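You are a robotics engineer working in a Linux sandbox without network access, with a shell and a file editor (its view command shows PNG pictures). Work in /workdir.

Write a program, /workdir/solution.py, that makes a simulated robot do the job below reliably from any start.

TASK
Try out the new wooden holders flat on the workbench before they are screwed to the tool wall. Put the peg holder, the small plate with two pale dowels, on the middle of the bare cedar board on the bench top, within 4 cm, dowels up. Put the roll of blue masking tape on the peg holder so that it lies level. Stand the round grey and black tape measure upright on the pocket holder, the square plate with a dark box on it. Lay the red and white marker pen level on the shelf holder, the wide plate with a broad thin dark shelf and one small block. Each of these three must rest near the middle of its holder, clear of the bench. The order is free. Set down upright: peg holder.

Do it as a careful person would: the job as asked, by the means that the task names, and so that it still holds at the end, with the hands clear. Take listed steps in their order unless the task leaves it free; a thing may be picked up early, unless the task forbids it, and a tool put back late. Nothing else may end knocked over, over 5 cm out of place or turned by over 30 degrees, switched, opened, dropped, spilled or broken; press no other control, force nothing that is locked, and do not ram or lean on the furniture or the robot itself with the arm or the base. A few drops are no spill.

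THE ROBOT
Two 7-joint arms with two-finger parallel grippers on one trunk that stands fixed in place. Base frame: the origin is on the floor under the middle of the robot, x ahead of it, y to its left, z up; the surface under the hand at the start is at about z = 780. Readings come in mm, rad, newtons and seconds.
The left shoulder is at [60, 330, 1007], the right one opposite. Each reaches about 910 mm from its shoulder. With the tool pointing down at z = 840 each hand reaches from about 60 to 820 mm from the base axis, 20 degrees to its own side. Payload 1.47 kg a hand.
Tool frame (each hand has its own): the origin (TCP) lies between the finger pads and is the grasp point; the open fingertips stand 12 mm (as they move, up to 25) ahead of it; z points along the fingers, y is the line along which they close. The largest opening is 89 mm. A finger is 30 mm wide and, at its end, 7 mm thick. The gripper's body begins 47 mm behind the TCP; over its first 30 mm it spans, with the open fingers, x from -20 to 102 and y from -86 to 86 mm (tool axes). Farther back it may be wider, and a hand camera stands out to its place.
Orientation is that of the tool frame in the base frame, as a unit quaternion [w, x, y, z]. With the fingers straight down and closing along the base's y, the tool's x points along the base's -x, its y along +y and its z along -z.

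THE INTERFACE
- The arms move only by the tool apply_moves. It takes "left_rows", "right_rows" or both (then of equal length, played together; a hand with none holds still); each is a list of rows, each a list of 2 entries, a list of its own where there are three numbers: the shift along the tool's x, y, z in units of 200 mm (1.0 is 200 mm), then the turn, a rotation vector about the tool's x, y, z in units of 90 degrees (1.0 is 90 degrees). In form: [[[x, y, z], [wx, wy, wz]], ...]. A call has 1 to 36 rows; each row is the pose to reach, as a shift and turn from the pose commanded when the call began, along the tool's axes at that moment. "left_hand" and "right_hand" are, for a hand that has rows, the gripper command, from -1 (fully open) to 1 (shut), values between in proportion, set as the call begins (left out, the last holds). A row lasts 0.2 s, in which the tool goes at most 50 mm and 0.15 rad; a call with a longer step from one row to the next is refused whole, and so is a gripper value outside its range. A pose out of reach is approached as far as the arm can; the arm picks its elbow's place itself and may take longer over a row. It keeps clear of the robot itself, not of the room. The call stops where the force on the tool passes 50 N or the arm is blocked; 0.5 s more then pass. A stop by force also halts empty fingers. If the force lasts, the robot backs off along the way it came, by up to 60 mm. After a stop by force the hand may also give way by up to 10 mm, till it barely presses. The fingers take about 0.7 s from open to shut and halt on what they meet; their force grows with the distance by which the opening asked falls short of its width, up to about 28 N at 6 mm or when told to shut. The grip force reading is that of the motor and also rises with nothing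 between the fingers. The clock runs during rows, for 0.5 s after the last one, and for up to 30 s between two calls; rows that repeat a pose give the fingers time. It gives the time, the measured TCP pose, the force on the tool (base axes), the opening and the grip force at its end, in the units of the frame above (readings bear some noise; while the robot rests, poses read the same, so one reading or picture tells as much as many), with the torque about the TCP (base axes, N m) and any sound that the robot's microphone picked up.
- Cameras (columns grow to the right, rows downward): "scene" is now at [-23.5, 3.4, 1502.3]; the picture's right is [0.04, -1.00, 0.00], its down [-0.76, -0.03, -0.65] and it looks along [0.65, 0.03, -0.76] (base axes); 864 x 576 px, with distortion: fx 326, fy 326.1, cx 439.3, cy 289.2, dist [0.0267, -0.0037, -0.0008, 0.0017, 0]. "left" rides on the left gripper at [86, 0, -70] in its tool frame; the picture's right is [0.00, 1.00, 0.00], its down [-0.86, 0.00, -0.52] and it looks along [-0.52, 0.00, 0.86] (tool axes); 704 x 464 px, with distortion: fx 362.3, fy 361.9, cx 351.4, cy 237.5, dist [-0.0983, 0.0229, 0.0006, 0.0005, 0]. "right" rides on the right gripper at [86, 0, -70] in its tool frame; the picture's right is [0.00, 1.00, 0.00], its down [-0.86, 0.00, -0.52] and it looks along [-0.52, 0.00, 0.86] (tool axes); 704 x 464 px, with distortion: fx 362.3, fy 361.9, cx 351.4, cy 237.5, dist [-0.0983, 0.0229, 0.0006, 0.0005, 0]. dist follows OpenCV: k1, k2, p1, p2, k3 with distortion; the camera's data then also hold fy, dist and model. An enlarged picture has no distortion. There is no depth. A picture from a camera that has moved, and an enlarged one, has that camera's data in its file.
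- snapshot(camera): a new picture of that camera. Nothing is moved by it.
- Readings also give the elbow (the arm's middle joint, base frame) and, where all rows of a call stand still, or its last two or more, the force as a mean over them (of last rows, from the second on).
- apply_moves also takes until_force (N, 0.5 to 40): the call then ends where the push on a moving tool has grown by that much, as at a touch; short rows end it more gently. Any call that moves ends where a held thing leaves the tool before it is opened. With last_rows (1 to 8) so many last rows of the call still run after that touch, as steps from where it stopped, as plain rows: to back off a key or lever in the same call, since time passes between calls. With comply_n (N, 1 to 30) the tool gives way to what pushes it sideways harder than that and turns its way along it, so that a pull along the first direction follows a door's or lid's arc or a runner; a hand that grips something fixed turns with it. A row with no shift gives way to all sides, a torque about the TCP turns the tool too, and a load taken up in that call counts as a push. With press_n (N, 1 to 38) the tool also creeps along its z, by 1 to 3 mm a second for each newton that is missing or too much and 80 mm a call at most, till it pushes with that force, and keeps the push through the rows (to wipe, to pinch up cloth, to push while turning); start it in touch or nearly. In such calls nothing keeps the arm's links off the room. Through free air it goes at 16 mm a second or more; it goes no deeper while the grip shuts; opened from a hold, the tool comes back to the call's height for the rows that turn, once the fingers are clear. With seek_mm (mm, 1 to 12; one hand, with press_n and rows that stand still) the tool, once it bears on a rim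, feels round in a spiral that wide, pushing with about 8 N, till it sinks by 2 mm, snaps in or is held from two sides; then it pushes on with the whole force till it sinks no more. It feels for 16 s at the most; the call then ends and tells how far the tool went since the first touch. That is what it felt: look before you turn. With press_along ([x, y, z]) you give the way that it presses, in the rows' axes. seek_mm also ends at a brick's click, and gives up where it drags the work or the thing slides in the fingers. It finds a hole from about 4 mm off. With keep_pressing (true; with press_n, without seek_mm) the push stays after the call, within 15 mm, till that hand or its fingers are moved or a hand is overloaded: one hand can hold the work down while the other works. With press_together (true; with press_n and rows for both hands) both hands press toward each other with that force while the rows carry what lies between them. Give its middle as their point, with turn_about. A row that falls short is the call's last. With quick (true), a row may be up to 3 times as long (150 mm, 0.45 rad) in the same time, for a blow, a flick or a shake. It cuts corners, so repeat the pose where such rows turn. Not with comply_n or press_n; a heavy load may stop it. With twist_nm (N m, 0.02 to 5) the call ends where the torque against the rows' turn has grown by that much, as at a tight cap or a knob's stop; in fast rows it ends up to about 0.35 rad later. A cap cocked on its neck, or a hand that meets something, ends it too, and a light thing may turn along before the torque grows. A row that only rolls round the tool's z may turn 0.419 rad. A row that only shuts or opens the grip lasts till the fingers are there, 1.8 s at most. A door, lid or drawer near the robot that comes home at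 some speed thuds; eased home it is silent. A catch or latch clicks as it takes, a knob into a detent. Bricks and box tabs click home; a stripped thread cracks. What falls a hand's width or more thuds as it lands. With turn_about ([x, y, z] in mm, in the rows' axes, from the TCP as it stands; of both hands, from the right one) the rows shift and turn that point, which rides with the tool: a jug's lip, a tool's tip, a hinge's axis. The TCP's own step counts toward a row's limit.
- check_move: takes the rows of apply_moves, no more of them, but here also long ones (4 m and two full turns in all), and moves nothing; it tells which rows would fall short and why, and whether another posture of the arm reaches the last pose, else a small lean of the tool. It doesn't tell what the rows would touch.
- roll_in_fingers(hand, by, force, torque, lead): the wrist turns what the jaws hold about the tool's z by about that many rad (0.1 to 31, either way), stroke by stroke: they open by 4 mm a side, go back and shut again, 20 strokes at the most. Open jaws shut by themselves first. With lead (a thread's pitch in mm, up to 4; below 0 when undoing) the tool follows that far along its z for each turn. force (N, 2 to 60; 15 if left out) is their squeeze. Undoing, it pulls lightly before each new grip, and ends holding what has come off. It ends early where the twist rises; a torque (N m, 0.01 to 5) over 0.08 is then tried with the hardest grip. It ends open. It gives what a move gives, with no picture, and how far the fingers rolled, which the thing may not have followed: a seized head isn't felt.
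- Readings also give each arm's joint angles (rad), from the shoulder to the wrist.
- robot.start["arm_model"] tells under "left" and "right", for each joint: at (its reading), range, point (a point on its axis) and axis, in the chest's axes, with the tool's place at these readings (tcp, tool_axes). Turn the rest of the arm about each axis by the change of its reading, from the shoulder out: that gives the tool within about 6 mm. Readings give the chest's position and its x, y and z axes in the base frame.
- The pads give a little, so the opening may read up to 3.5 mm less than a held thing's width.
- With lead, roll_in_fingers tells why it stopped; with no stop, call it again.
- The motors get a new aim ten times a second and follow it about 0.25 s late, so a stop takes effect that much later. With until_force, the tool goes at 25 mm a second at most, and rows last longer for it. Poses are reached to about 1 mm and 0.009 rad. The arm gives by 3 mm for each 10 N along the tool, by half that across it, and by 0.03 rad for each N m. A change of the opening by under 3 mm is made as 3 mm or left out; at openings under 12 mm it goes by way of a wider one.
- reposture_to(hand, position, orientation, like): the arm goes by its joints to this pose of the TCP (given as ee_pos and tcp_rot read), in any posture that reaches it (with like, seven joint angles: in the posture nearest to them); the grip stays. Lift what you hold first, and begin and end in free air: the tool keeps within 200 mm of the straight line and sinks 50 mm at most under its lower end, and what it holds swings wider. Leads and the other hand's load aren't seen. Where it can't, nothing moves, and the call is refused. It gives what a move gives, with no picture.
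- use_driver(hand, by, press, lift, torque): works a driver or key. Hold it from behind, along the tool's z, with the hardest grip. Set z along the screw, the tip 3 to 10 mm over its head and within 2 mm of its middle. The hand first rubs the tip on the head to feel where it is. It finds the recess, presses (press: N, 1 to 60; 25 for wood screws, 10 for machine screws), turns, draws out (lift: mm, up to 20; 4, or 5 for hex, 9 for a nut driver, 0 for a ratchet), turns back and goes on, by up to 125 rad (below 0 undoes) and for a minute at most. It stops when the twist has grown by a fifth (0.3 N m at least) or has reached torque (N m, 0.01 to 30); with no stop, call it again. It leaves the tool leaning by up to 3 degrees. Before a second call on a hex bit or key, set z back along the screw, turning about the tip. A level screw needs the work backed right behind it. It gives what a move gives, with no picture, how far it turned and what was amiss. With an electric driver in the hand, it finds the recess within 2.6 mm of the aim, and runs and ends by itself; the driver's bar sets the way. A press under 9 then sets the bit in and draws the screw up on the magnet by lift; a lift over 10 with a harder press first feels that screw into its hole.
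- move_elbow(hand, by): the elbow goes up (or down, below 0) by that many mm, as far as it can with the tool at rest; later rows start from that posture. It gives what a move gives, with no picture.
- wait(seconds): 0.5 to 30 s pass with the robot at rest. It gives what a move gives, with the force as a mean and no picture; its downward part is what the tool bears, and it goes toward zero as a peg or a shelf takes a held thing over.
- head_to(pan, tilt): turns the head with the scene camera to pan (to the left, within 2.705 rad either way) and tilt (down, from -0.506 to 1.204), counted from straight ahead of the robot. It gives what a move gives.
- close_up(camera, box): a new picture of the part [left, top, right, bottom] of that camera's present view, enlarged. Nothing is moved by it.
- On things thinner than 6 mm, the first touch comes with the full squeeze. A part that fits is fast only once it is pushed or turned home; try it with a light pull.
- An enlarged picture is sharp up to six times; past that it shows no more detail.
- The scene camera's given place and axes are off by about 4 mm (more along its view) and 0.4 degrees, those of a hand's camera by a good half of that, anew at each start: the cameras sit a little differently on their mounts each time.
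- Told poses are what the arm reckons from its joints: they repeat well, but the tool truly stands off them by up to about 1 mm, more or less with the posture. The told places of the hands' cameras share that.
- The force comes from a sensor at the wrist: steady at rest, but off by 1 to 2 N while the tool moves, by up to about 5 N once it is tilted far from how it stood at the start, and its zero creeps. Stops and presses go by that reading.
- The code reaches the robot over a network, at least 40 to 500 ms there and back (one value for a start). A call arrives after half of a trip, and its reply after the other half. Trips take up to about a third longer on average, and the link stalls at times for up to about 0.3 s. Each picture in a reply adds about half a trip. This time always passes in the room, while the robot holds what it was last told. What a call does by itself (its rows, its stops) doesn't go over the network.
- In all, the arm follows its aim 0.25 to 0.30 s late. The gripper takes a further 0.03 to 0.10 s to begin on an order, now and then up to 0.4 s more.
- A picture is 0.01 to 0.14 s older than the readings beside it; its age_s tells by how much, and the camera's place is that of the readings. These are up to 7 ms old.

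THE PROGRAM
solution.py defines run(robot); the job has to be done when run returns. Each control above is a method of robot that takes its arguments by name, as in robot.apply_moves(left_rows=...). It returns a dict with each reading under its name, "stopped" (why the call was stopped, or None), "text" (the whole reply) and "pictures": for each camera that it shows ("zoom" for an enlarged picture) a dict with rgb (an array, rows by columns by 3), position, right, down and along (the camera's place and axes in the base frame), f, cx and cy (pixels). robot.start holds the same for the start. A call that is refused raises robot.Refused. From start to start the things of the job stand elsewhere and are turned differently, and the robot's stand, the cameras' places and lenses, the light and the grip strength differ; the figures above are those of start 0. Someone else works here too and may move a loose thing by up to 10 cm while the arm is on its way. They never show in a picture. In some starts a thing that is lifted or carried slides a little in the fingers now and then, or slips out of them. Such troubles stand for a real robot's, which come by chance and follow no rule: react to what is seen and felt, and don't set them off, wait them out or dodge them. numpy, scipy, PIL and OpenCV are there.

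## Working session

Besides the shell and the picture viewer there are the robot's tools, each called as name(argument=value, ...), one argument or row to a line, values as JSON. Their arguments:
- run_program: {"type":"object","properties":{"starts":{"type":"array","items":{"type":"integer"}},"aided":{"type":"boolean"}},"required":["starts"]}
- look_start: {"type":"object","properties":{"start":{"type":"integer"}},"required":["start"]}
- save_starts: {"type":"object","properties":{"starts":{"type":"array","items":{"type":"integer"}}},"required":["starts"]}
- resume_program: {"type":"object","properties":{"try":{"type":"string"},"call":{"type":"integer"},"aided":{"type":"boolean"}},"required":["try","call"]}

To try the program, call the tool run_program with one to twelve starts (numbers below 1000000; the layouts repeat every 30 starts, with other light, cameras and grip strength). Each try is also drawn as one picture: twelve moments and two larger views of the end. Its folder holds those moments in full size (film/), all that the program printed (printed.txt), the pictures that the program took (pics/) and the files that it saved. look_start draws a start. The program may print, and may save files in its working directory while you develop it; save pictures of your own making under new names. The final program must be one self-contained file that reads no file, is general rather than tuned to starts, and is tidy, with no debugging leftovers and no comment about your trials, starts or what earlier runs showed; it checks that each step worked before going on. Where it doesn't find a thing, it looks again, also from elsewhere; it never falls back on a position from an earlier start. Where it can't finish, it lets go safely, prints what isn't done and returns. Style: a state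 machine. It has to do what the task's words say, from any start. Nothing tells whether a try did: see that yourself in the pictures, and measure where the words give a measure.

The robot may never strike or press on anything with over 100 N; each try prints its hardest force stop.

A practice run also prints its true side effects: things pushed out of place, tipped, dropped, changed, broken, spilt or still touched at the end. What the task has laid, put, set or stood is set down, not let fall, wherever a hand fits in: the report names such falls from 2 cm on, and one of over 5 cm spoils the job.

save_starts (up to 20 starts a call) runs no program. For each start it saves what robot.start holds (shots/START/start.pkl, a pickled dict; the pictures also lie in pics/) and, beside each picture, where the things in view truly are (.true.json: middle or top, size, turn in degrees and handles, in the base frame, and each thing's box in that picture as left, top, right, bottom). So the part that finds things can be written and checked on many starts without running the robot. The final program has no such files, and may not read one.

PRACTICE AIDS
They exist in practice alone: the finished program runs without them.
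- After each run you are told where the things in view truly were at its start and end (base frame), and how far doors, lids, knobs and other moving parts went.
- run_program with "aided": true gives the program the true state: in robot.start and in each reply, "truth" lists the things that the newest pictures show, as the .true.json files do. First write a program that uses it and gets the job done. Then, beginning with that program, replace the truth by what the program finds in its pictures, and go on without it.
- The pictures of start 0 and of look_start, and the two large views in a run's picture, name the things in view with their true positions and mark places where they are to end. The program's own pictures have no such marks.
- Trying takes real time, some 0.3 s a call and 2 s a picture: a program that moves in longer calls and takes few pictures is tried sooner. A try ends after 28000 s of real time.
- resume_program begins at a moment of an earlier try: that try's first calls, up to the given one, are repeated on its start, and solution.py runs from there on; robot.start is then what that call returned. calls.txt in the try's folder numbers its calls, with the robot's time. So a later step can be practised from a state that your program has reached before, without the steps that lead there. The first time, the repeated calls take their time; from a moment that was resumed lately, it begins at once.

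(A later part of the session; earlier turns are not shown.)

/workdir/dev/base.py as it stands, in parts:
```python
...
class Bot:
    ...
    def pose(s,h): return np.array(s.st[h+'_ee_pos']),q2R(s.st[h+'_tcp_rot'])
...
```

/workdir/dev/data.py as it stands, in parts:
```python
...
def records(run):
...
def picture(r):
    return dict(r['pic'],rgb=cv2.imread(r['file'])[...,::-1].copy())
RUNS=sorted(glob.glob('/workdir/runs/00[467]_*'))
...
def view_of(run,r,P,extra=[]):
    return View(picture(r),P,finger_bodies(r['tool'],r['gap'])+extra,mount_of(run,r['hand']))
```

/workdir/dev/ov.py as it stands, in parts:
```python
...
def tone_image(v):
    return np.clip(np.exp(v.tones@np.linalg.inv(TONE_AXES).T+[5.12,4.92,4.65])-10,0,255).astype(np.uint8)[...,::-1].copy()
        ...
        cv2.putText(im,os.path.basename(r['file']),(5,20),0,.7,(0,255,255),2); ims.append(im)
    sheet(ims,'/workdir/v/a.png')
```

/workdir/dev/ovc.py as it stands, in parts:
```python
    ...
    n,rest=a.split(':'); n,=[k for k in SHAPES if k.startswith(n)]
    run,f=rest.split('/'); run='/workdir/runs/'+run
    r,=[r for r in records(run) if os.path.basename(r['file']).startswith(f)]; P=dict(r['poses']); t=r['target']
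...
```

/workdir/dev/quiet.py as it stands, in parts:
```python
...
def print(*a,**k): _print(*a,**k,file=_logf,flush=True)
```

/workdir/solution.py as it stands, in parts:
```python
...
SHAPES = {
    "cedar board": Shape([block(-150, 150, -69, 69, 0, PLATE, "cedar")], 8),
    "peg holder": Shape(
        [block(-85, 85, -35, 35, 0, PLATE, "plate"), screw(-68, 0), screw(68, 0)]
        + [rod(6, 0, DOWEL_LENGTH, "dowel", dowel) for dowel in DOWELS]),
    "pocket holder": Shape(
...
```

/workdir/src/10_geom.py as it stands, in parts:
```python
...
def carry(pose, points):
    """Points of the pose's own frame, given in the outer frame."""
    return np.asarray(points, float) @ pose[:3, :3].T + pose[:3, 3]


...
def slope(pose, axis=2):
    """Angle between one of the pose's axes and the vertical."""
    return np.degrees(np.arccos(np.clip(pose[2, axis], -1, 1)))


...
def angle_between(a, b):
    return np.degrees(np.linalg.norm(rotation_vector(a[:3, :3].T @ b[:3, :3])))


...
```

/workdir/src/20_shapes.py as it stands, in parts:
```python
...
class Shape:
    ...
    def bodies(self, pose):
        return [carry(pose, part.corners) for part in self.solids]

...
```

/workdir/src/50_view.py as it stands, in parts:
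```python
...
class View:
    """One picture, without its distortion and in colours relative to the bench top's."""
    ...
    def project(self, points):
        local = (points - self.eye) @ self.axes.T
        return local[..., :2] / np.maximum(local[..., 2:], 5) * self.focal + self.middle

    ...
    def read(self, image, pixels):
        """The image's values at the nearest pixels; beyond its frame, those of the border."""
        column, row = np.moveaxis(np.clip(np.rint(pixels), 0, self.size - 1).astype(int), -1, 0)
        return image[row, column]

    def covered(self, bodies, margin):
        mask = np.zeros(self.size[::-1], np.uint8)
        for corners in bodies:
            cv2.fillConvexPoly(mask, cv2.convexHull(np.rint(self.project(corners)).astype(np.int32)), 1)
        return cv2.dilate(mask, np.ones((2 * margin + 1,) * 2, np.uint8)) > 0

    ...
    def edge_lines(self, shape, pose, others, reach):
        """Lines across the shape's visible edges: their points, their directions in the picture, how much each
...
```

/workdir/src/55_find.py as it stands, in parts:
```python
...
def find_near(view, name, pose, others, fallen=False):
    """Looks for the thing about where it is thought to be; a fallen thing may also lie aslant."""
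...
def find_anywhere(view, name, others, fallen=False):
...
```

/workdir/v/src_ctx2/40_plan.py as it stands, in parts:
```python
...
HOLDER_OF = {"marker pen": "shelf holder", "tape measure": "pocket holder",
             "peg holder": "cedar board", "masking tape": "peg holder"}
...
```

View /workdir/v/s0.png

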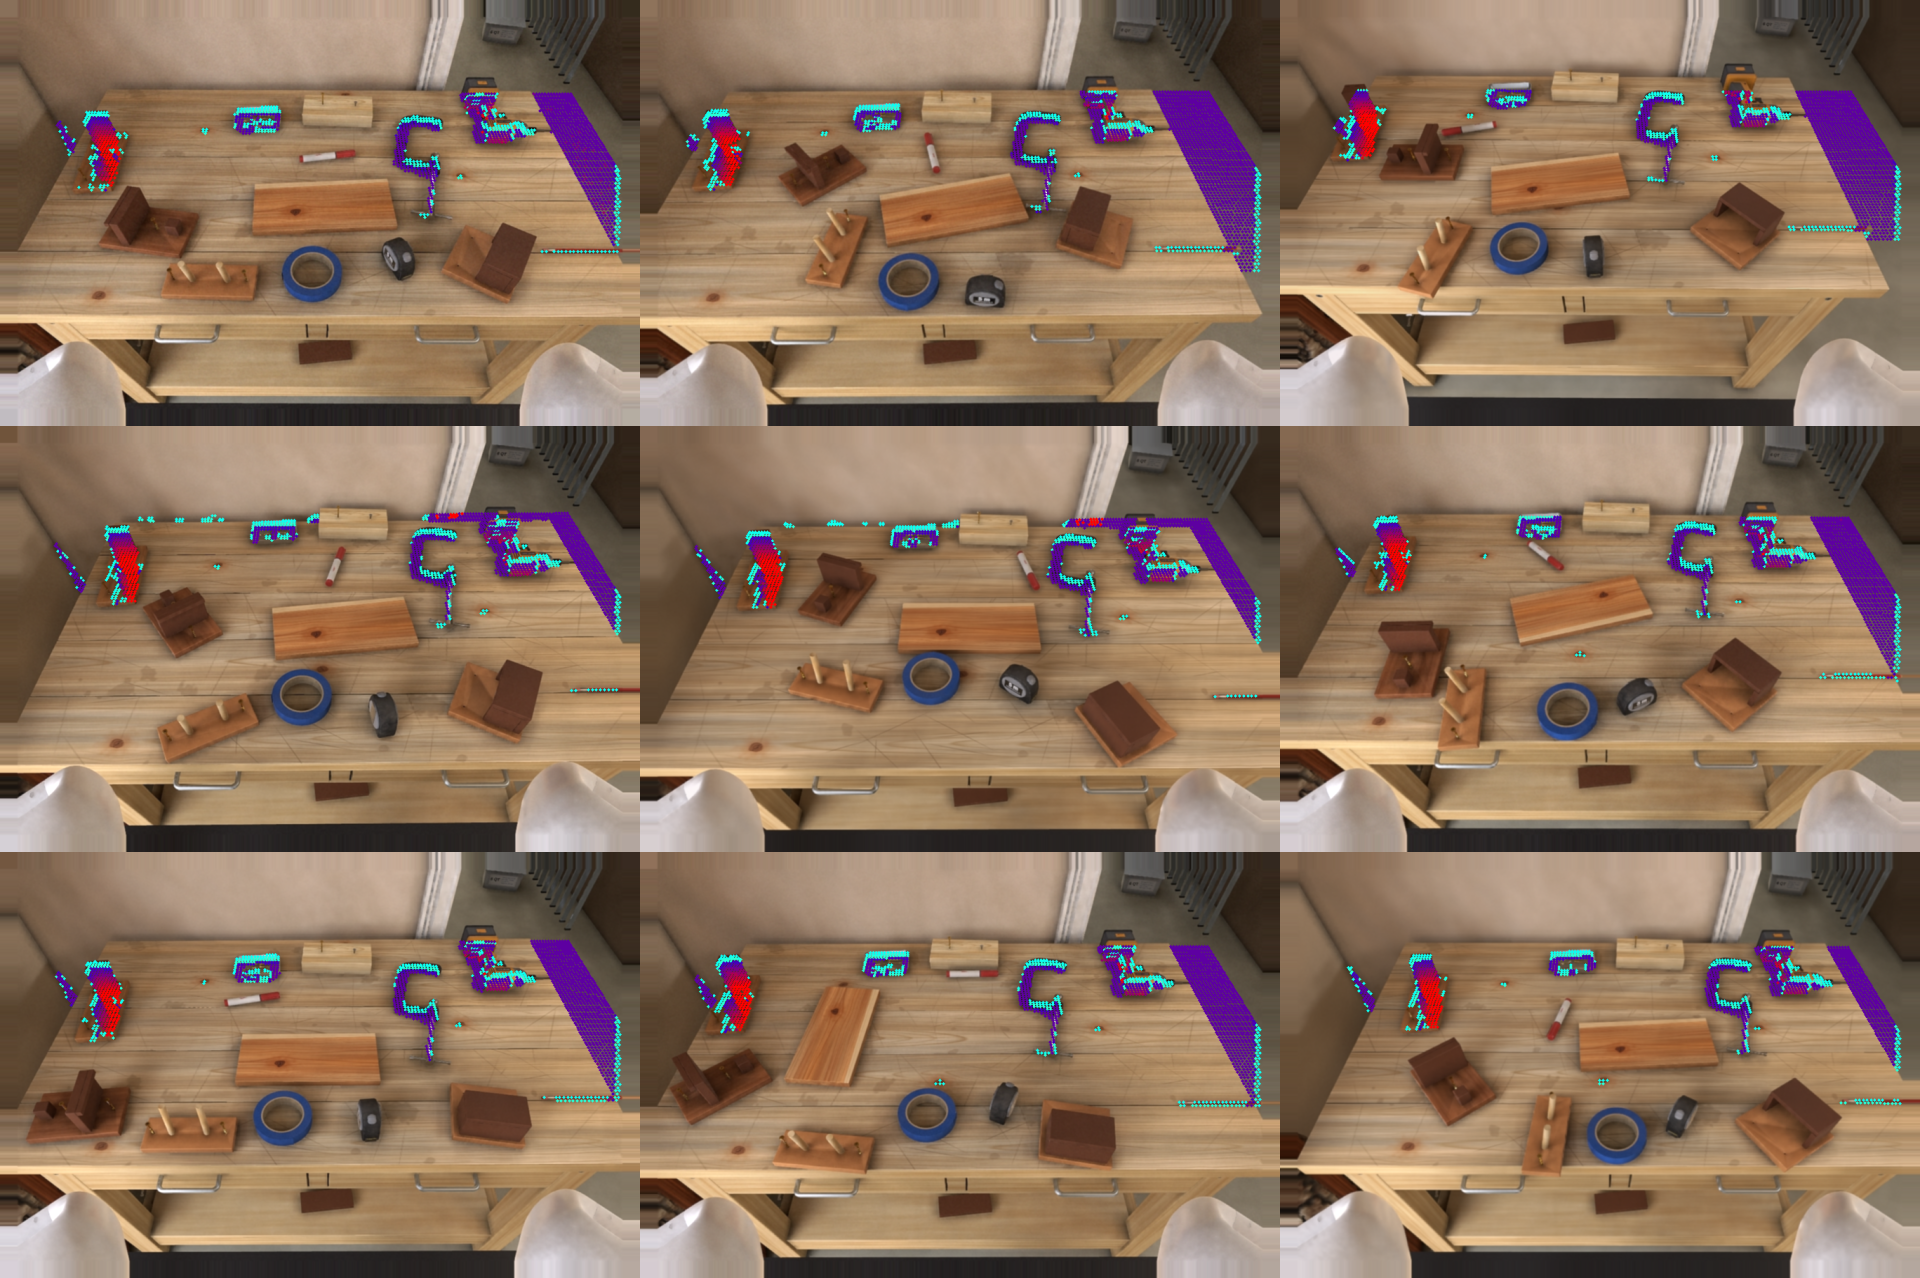

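```bash
cd /workdir; cat > dev/tfalse.py <<'E'
exec(open('/workdir/dev/ov.py').read())
from collections import defaultdict
np.set_printoptions(precision=2); S=defaultdict(list)
def best_false(v,n,T,others):
    c=carry(T,SHAPES[n].centre); v2=v; keep=v.open.copy()
    v.open=keep&~v.covered(SHAPES[n].bodies(T),6)
    g=find_anywhere(v,n,others,True); v.open=keep
    return g
for run in RUNS[1:][int(sys.argv[1])::4]:
    R=records(run); Z=[r for r in R if r['cam']=='zoom']
    jobs=[(Z[-1],n) for n in MAIN_COLOUR]
    for ph in('hover','back'):
        jobs+=[(r,r['target']) for r in R if r['phase']==ph][:5]
    jobs+=[(r,HOLDER_OF[r['target']]) for r in R if r['phase']=='over'][:5]
    for r,n in jobs:
        P=dict(r['poses']); t=r['target']; extra=SHAPES[t].bodies(P.pop(t)) if r['phase']=='over' else []
        v=view_of(run,r,P,extra) if r['hand'] else View(picture(r),P)
        T=P.pop(n); t0=time.time(); g=best_false(v,n,T,P); dt=time.time()-t0
        true=find_near(v,n,T,P,n in HOLDER_OF)
        S['hand' if r['hand'] else 'scene',n].append((g.score,true.score,true.in_view,dt,angle_between(true.pose,T) if n!='masking tape' else slope(true.pose)))
        if g.score>.3 or true.score<.4: print(r['file'][14:],n,'false %.2f'%g.score,g.pose[:3,3].round(),'true %.2f v%.2f'%(true.score,true.in_view),flush=True)
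for k in sorted(S): A=np.array(S[k]); print(k,'false',np.sort(A[:,0])[-3:],'true',np.sort(A[:,1])[:3],'time',A[:,3].max().round(1),'ang',A[:,4].max().round())
E
export OMP_NUM_THREADS=1; time (python3 dev/tfalse.py 0 > v/f0.txt & python3 dev/tfalse.py 1 > v/f1.txt; wait); cat v/f0.txt v/f1.txt
```

```text
006_start1/pics/122_zoom.png peg holder false 0.55 [496. -59. 824.] true 0.42 v0.75
006_start1/pics/122_zoom.png tape measure false 0.53 [1051. -705.  814.] true 0.59 v1.00
006_start1/pics/041_right.png tape measure false 0.42 [ 237. -263.  794.] true 0.64 v1.00
006_start1/pics/059_right.png tape measure false 0.52 [226. 239. 814.] true 0.61 v1.00
006_start1/pics/087_left.png peg holder false 0.46 [508. -48. 819.] true 0.59 v1.00
006_start1/pics/107_left.png peg holder false 0.33 [514.   9. 840.] true 0.65 v0.73
006_start5/pics/146_zoom.png peg holder false 0.63 [554. 142. 832.] true 0.48 v0.68
006_start5/pics/146_zoom.png tape measure false 0.37 [1065. -669.  815.] true 0.62 v1.00
006_start5/pics/070_right.png tape measure false 0.42 [ 234. -270.  798.] true 0.58 v1.00
006_start5/pics/097_left.png peg holder false 0.51 [553. 159. 841.] true 0.60 v1.00
006_start5/pics/088_right.png tape measure false 0.38 [ 332. -119.  814.] true 0.59 v1.00
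006_start5/pics/114_left.png peg holder false 0.45 [576.  49. 818.] true 0.62 v1.00
006_start5/pics/022_left.png shelf holder false 0.00 [0. 0. 0.] true 0.00 v0.00
006_start5/pics/132_left.png peg holder false 0.45 [570.  87. 825.] true 0.64 v0.74
007_start12/pics/157_zoom.png peg holder false 0.68 [515. -72. 818.] true 0.41 v0.86
007_start12/pics/157_zoom.png tape measure false 0.45 [1049. -730.  815.] true 0.62 v1.00
007_start12/pics/075_right.png tape measure false 0.36 [ 233. -106.  814.] true 0.67 v1.00
007_start12/pics/095_right.png tape measure false 0.42 [ 874. -452.  798.] true 0.59 v1.00
007_start12/pics/123_left.png peg holder false 0.42 [527.  22. 818.] true 0.62 v1.00
007_start12/pics/024_right.png shelf holder false 0.00 [0. 0. 0.] true 0.00 v0.00
007_start12/pics/142_left.png peg holder false 0.47 [597. -10. 823.] true 0.77 v0.72
007_start16/pics/144_zoom.png peg holder false 0.60 [499. -29. 818.] true 0.43 v0.75
007_start16/pics/144_zoom.png tape measure false 0.46 [1074. -710.  815.] true 0.61 v1.00
007_start16/pics/042_right.png tape measure false 0.36 [ 231. -322.  798.] true 0.56 v1.00
007_start16/pics/063_right.png tape measure false 0.35 [ 231. -323.  798.] true 0.60 v1.00
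007_start16/pics/082_right.png tape measure false 0.24 [ 177. -233.  815.] true 0.30 v1.00
007_start16/pics/109_left.png peg holder false 0.45 [513.  72. 833.] true 0.59 v1.00
007_start16/pics/074_right.png pocket holder false 0.00 [0. 0. 0.] true 0.35 v0.83
007_start16/pics/129_left.png peg holder false 0.39 [521.  23. 780.] true 0.47 v0.56
007_start8/pics/126_zoom.png peg holder false 0.61 [535. -38. 824.] true 0.42 v0.78
007_start8/pics/126_zoom.png tape measure false 0.49 [1074. -733.  815.] true 0.60 v1.00
007_start8/pics/042_right.png tape measure false 0.30 [ 288. -137.  814.] true 0.64 v1.00
007_start8/pics/071_right.png peg holder false 0.48 [ 349. -311.  796.] true 0.65 v1.00
007_start8/pics/061_right.png tape measure false 0.61 [ 222. -401.  814.] true 0.61 v1.00
007_start8/pics/090_right.png peg holder false 0.38 [ 348. -335.  780.] true 0.59 v1.00
007_start8/pics/111_right.png peg holder false 0.38 [626. -56. 796.] true 0.36 v0.61
('hand', 'cedar board') false [0.11 0.21 0.22] true [0.5  0.54 0.55] time 0.9 ang 0.0
('hand', 'marker pen') false [0. 0. 0.] true [0.55 0.57 0.62] time 0.0 ang 1.0
('hand', 'masking tape') false [0. 0. 0.] true [0.82 0.83 0.85] time 0.0 ang 0.0
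('hand', 'peg holder') false [0.47 0.48 0.51] true [0.36 0.47 0.59] time 15.0 ang 1.0
('hand', 'pocket holder') false [0. 0. 0.] true [0.35 0.63 0.65] time 0.0 ang 1.0
('hand', 'shelf holder') false [0.08 0.09 0.14] true [0.   0.   0.54] time 0.5 ang 1.0
('hand', 'tape measure') false [0.42 0.52 0.61] true [0.3  0.56 0.58] time 9.8 ang 1.0
('scene', 'cedar board') false [0.1  0.11 0.12] true [0.62 0.62 0.65] time 2.3 ang 1.0
('scene', 'marker pen') false [0.14 0.15 0.15] true [0.7  0.72 0.73] time 0.5 ang 1.0
('scene', 'masking tape') false [0. 0. 0.] true [0.78 0.79 0.81] time 0.0 ang 0.0
('scene', 'peg holder') false [0.61 0.63 0.68] true [0.41 0.42 0.42] time 23.4 ang 3.0
('scene', 'pocket holder') false [0.16 0.16 0.18] true [0.53 0.56 0.57] time 1.3 ang 1.0
('scene', 'shelf holder') false [0.13 0.14 0.16] true [0.56 0.58 0.63] time 1.4 ang 0.0
('scene', 'tape measure') false [0.46 0.49 0.53] true [0.59 0.6  0.61] time 15.7 ang 2.0
006_start2/pics/121_zoom.png peg holder false 0.61 [509. -13. 818.] true 0.44 v0.76
006_start2/pics/121_zoom.png tape measure false 0.48 [1066. -712.  814.] true 0.66 v1.00
006_start2/pics/041_right.png tape measure false 0.35 [237.  95. 814.] true 0.57 v1.00
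006_start2/pics/069_left.png peg holder false 0.45 [532.  66. 818.] true 0.61 v1.00
006_start2/pics/059_right.png tape measure false 0.33 [ 683. -244.  814.] true 0.62 v1.00
006_start2/pics/087_left.png peg holder false 0.33 [530.  89. 818.] true 0.64 v1.00
006_start2/pics/022_left.png shelf holder false 0.37 [752. 511. 788.] true 0.59 v0.54
006_start2/pics/106_left.png peg holder false 0.47 [496.  10. 827.] true 0.56 v0.59
006_start6/pics/122_zoom.png peg holder false 0.39 [667.  86. 815.] true 0.42 v0.75
006_start6/pics/122_zoom.png tape measure false 0.51 [1049. -729.  814.] true 0.51 v1.00
006_start6/pics/122_zoom.png marker pen false 0.11 [ 432. -606.  789.] true 0.30 v0.53
006_start6/pics/041_right.png tape measure false 0.56 [ 248. -339.  798.] true 0.61 v1.00
006_start6/pics/059_right.png tape measure false 0.46 [ 262. -420.  814.] true 0.56 v1.00
006_start6/pics/087_left.png peg holder false 0.40 [672. -21. 831.] true 0.67 v1.00
006_start6/pics/022_left.png shelf holder false 0.25 [257. 757. 779.] true 0.39 v0.58
006_start6/pics/107_left.png peg holder false 0.57 [675.  95. 838.] true 0.66 v0.72
007_start13/pics/157_zoom.png peg holder false 0.58 [584. -84. 818.] true 0.47 v0.74
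007_start13/pics/157_zoom.png tape measure false 0.35 [ 872. -262.  814.] true 0.61 v1.00
007_start13/pics/157_zoom.png marker pen false 0.16 [ 552. -635.  795.] true 0.30 v0.41
007_start13/pics/074_right.png tape measure false 0.32 [ 328. -167.  814.] true 0.65 v1.00
007_start13/pics/093_right.png tape measure false 0.39 [ 290. -223.  814.] true 0.65 v1.00
007_start13/pics/120_right.png peg holder false 0.58 [585.   5. 821.] true 0.66 v1.00
007_start13/pics/153_left.png masking tape false 0.44 [ 236. -716.  836.] true 0.78 v0.97
007_start13/pics/024_right.png shelf holder false 0.00 [0. 0. 0.] true 0.36 v0.29
007_start13/pics/139_left.png peg holder false 0.30 [604. -86. 780.] true 0.49 v0.47
007_start17/pics/126_zoom.png peg holder false 0.65 [428.  -4. 838.] true 0.43 v0.73
007_start17/pics/126_zoom.png tape measure false 0.53 [1058. -741.  815.] true 0.62 v1.00
007_start17/pics/043_right.png tape measure false 0.38 [ 203. -327.  798.] true 0.63 v1.00
007_start17/pics/072_left.png peg holder false 0.34 [430.   7. 824.] true 0.59 v1.00
007_start17/pics/062_right.png tape measure false 0.42 [ 211. -399.  798.] true 0.64 v1.00
007_start17/pics/091_left.png peg holder false 0.46 [427. -30. 831.] true 0.61 v1.00
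007_start17/pics/111_right.png peg holder false 0.33 [576.  -3. 816.] true 0.53 v0.57
007_start9/pics/126_zoom.png peg holder false 0.68 [530.  22. 850.] true 0.48 v0.75
007_start9/pics/126_zoom.png tape measure false 0.54 [1090. -710.  814.] true 0.56 v1.00
007_start9/pics/042_right.png tape measure false 0.40 [ 249. -333.  798.] true 0.62 v1.00
007_start9/pics/061_right.png tape measure false 0.42 [ 340. -166.  814.] true 0.61 v1.00
007_start9/pics/090_left.png peg holder false 0.57 [660. -54. 819.] true 0.59 v1.00
007_start9/pics/111_left.png peg holder false 0.33 [587. -81. 796.] true 0.46 v0.56
('hand', 'cedar board') false [0.1  0.13 0.21] true [0.44 0.45 0.54] time 0.6 ang 1.0
('hand', 'marker pen') false [0. 0. 0.] true [0.45 0.46 0.51] time 0.0 ang 1.0
('hand', 'masking tape') false [0.   0.   0.44] true [0.78 0.81 0.85] time 2.2 ang 0.0
('hand', 'peg holder') false [0.57 0.57 0.58] true [0.46 0.49 0.53] time 14.2 ang 2.0
('hand', 'pocket holder') false [0. 0. 0.] true [0.57 0.59 0.59] time 0.0 ang 0.0
('hand', 'shelf holder') false [0.2  0.25 0.37] true [0.36 0.39 0.54] time 1.0 ang 0.0
('hand', 'tape measure') false [0.42 0.46 0.56] true [0.56 0.57 0.61] time 12.3 ang 1.0
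('scene', 'cedar board') false [0.15 0.16 0.28] true [0.59 0.64 0.64] time 2.3 ang 1.0
('scene', 'marker pen') false [0.13 0.16 0.25] true [0.3  0.3  0.67] time 0.5 ang 14.0
('scene', 'masking tape') false [0. 0. 0.] true [0.8  0.81 0.82] time 0.0 ang 0.0
('scene', 'peg holder') false [0.61 0.65 0.68] true [0.42 0.43 0.44] time 23.8 ang 1.0
('scene', 'pocket holder') false [0.16 0.16 0.16] true [0.51 0.54 0.55] time 1.4 ang 1.0
('scene', 'shelf holder') false [0.12 0.14 0.2 ] true [0.55 0.62 0.64] time 1.4 ang 1.0
('scene', 'tape measure') false [0.51 0.53 0.54] true [0.51 0.56 0.61] time 19.0 ang 2.0
real	7m39.401s
user	14m56.734s
sys	0m1.130s
```

```bash
cd /workdir; cat > dev/showfalse.py <<'E'
exec(open('/workdir/dev/ov.py').read())
ims=[]
for a in sys.argv[1:]:
    n,rest=a.split(':'); n,=[k for k in SHAPES if k.startswith(n)]
    run,f=rest.split('/'); run='/workdir/runs/'+run
    r,=[r for r in records(run) if os.path.basename(r['file']).startswith(f)]; P=dict(r['poses']); t=r['target']
    extra=SHAPES[t].bodies(P.pop(t)) if r['phase']=='over' else []
    v=view_of(run,r,P,extra) if r['hand'] else View(picture(r),P)
    T=P.pop(n); v.open=v.open&~v.covered(SHAPES[n].bodies(T),6)
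    g=find_anywhere(v,n,P,True)
    c=carry(g.pose,SHAPES[n].centre); u=v.project(c); R=SHAPES[n].radius*v.focal[0]/np.linalg.norm(c-v.eye)*1.6
    k=240/R; M=np.array([[k,0,240-k*u[0]],[0,k,240-k*u[1]]]); im=tone_image(v); im[~v.open]=im[~v.open]*.7+np.uint8([30,0,0]); im=cv2.warpAffine(im,M,(480,480),flags=cv2.INTER_CUBIC)
    pts,ac,st,_=v.edge_lines(SHAPES[n],g.pose,P,3)
    for q,s in zip(v.project(pts)@M[:,:2].T+M[:,2],st[:,2:5].max(1)): cv2.circle(im,(int(q[0]*8),int(q[1]*8)),13,(0,int(255*min(1,s/.7)),int(255*min(1,2-2*min(1,s/.7)))),-1,cv2.LINE_AA,3)
    cv2.putText(im,'%s c%.2f e%.2f v%.2f t%.0f'%(a[-16:],g.colour,g.edges,g.in_view,slope(g.pose)),(5,20),0,.55,(0,255,255),2); ims.append(im)
while len(ims)%4: ims.append(ims[0]*0)
cv2.imwrite('/workdir/v/a.png',np.vstack([np.hstack(ims[i:i+4]) for i in range(0,len(ims),4)]))
E
python3 dev/showfalse.py peg:007_start12/157 peg:006_start5/146 peg:007_start13/120 peg:007_start8/071 tape\ m:006_start1/122 tape\ m:007_start8/061 tape\ m:006_start5/088 tape\ m:007_start12/095
```

```text
(no output)
```

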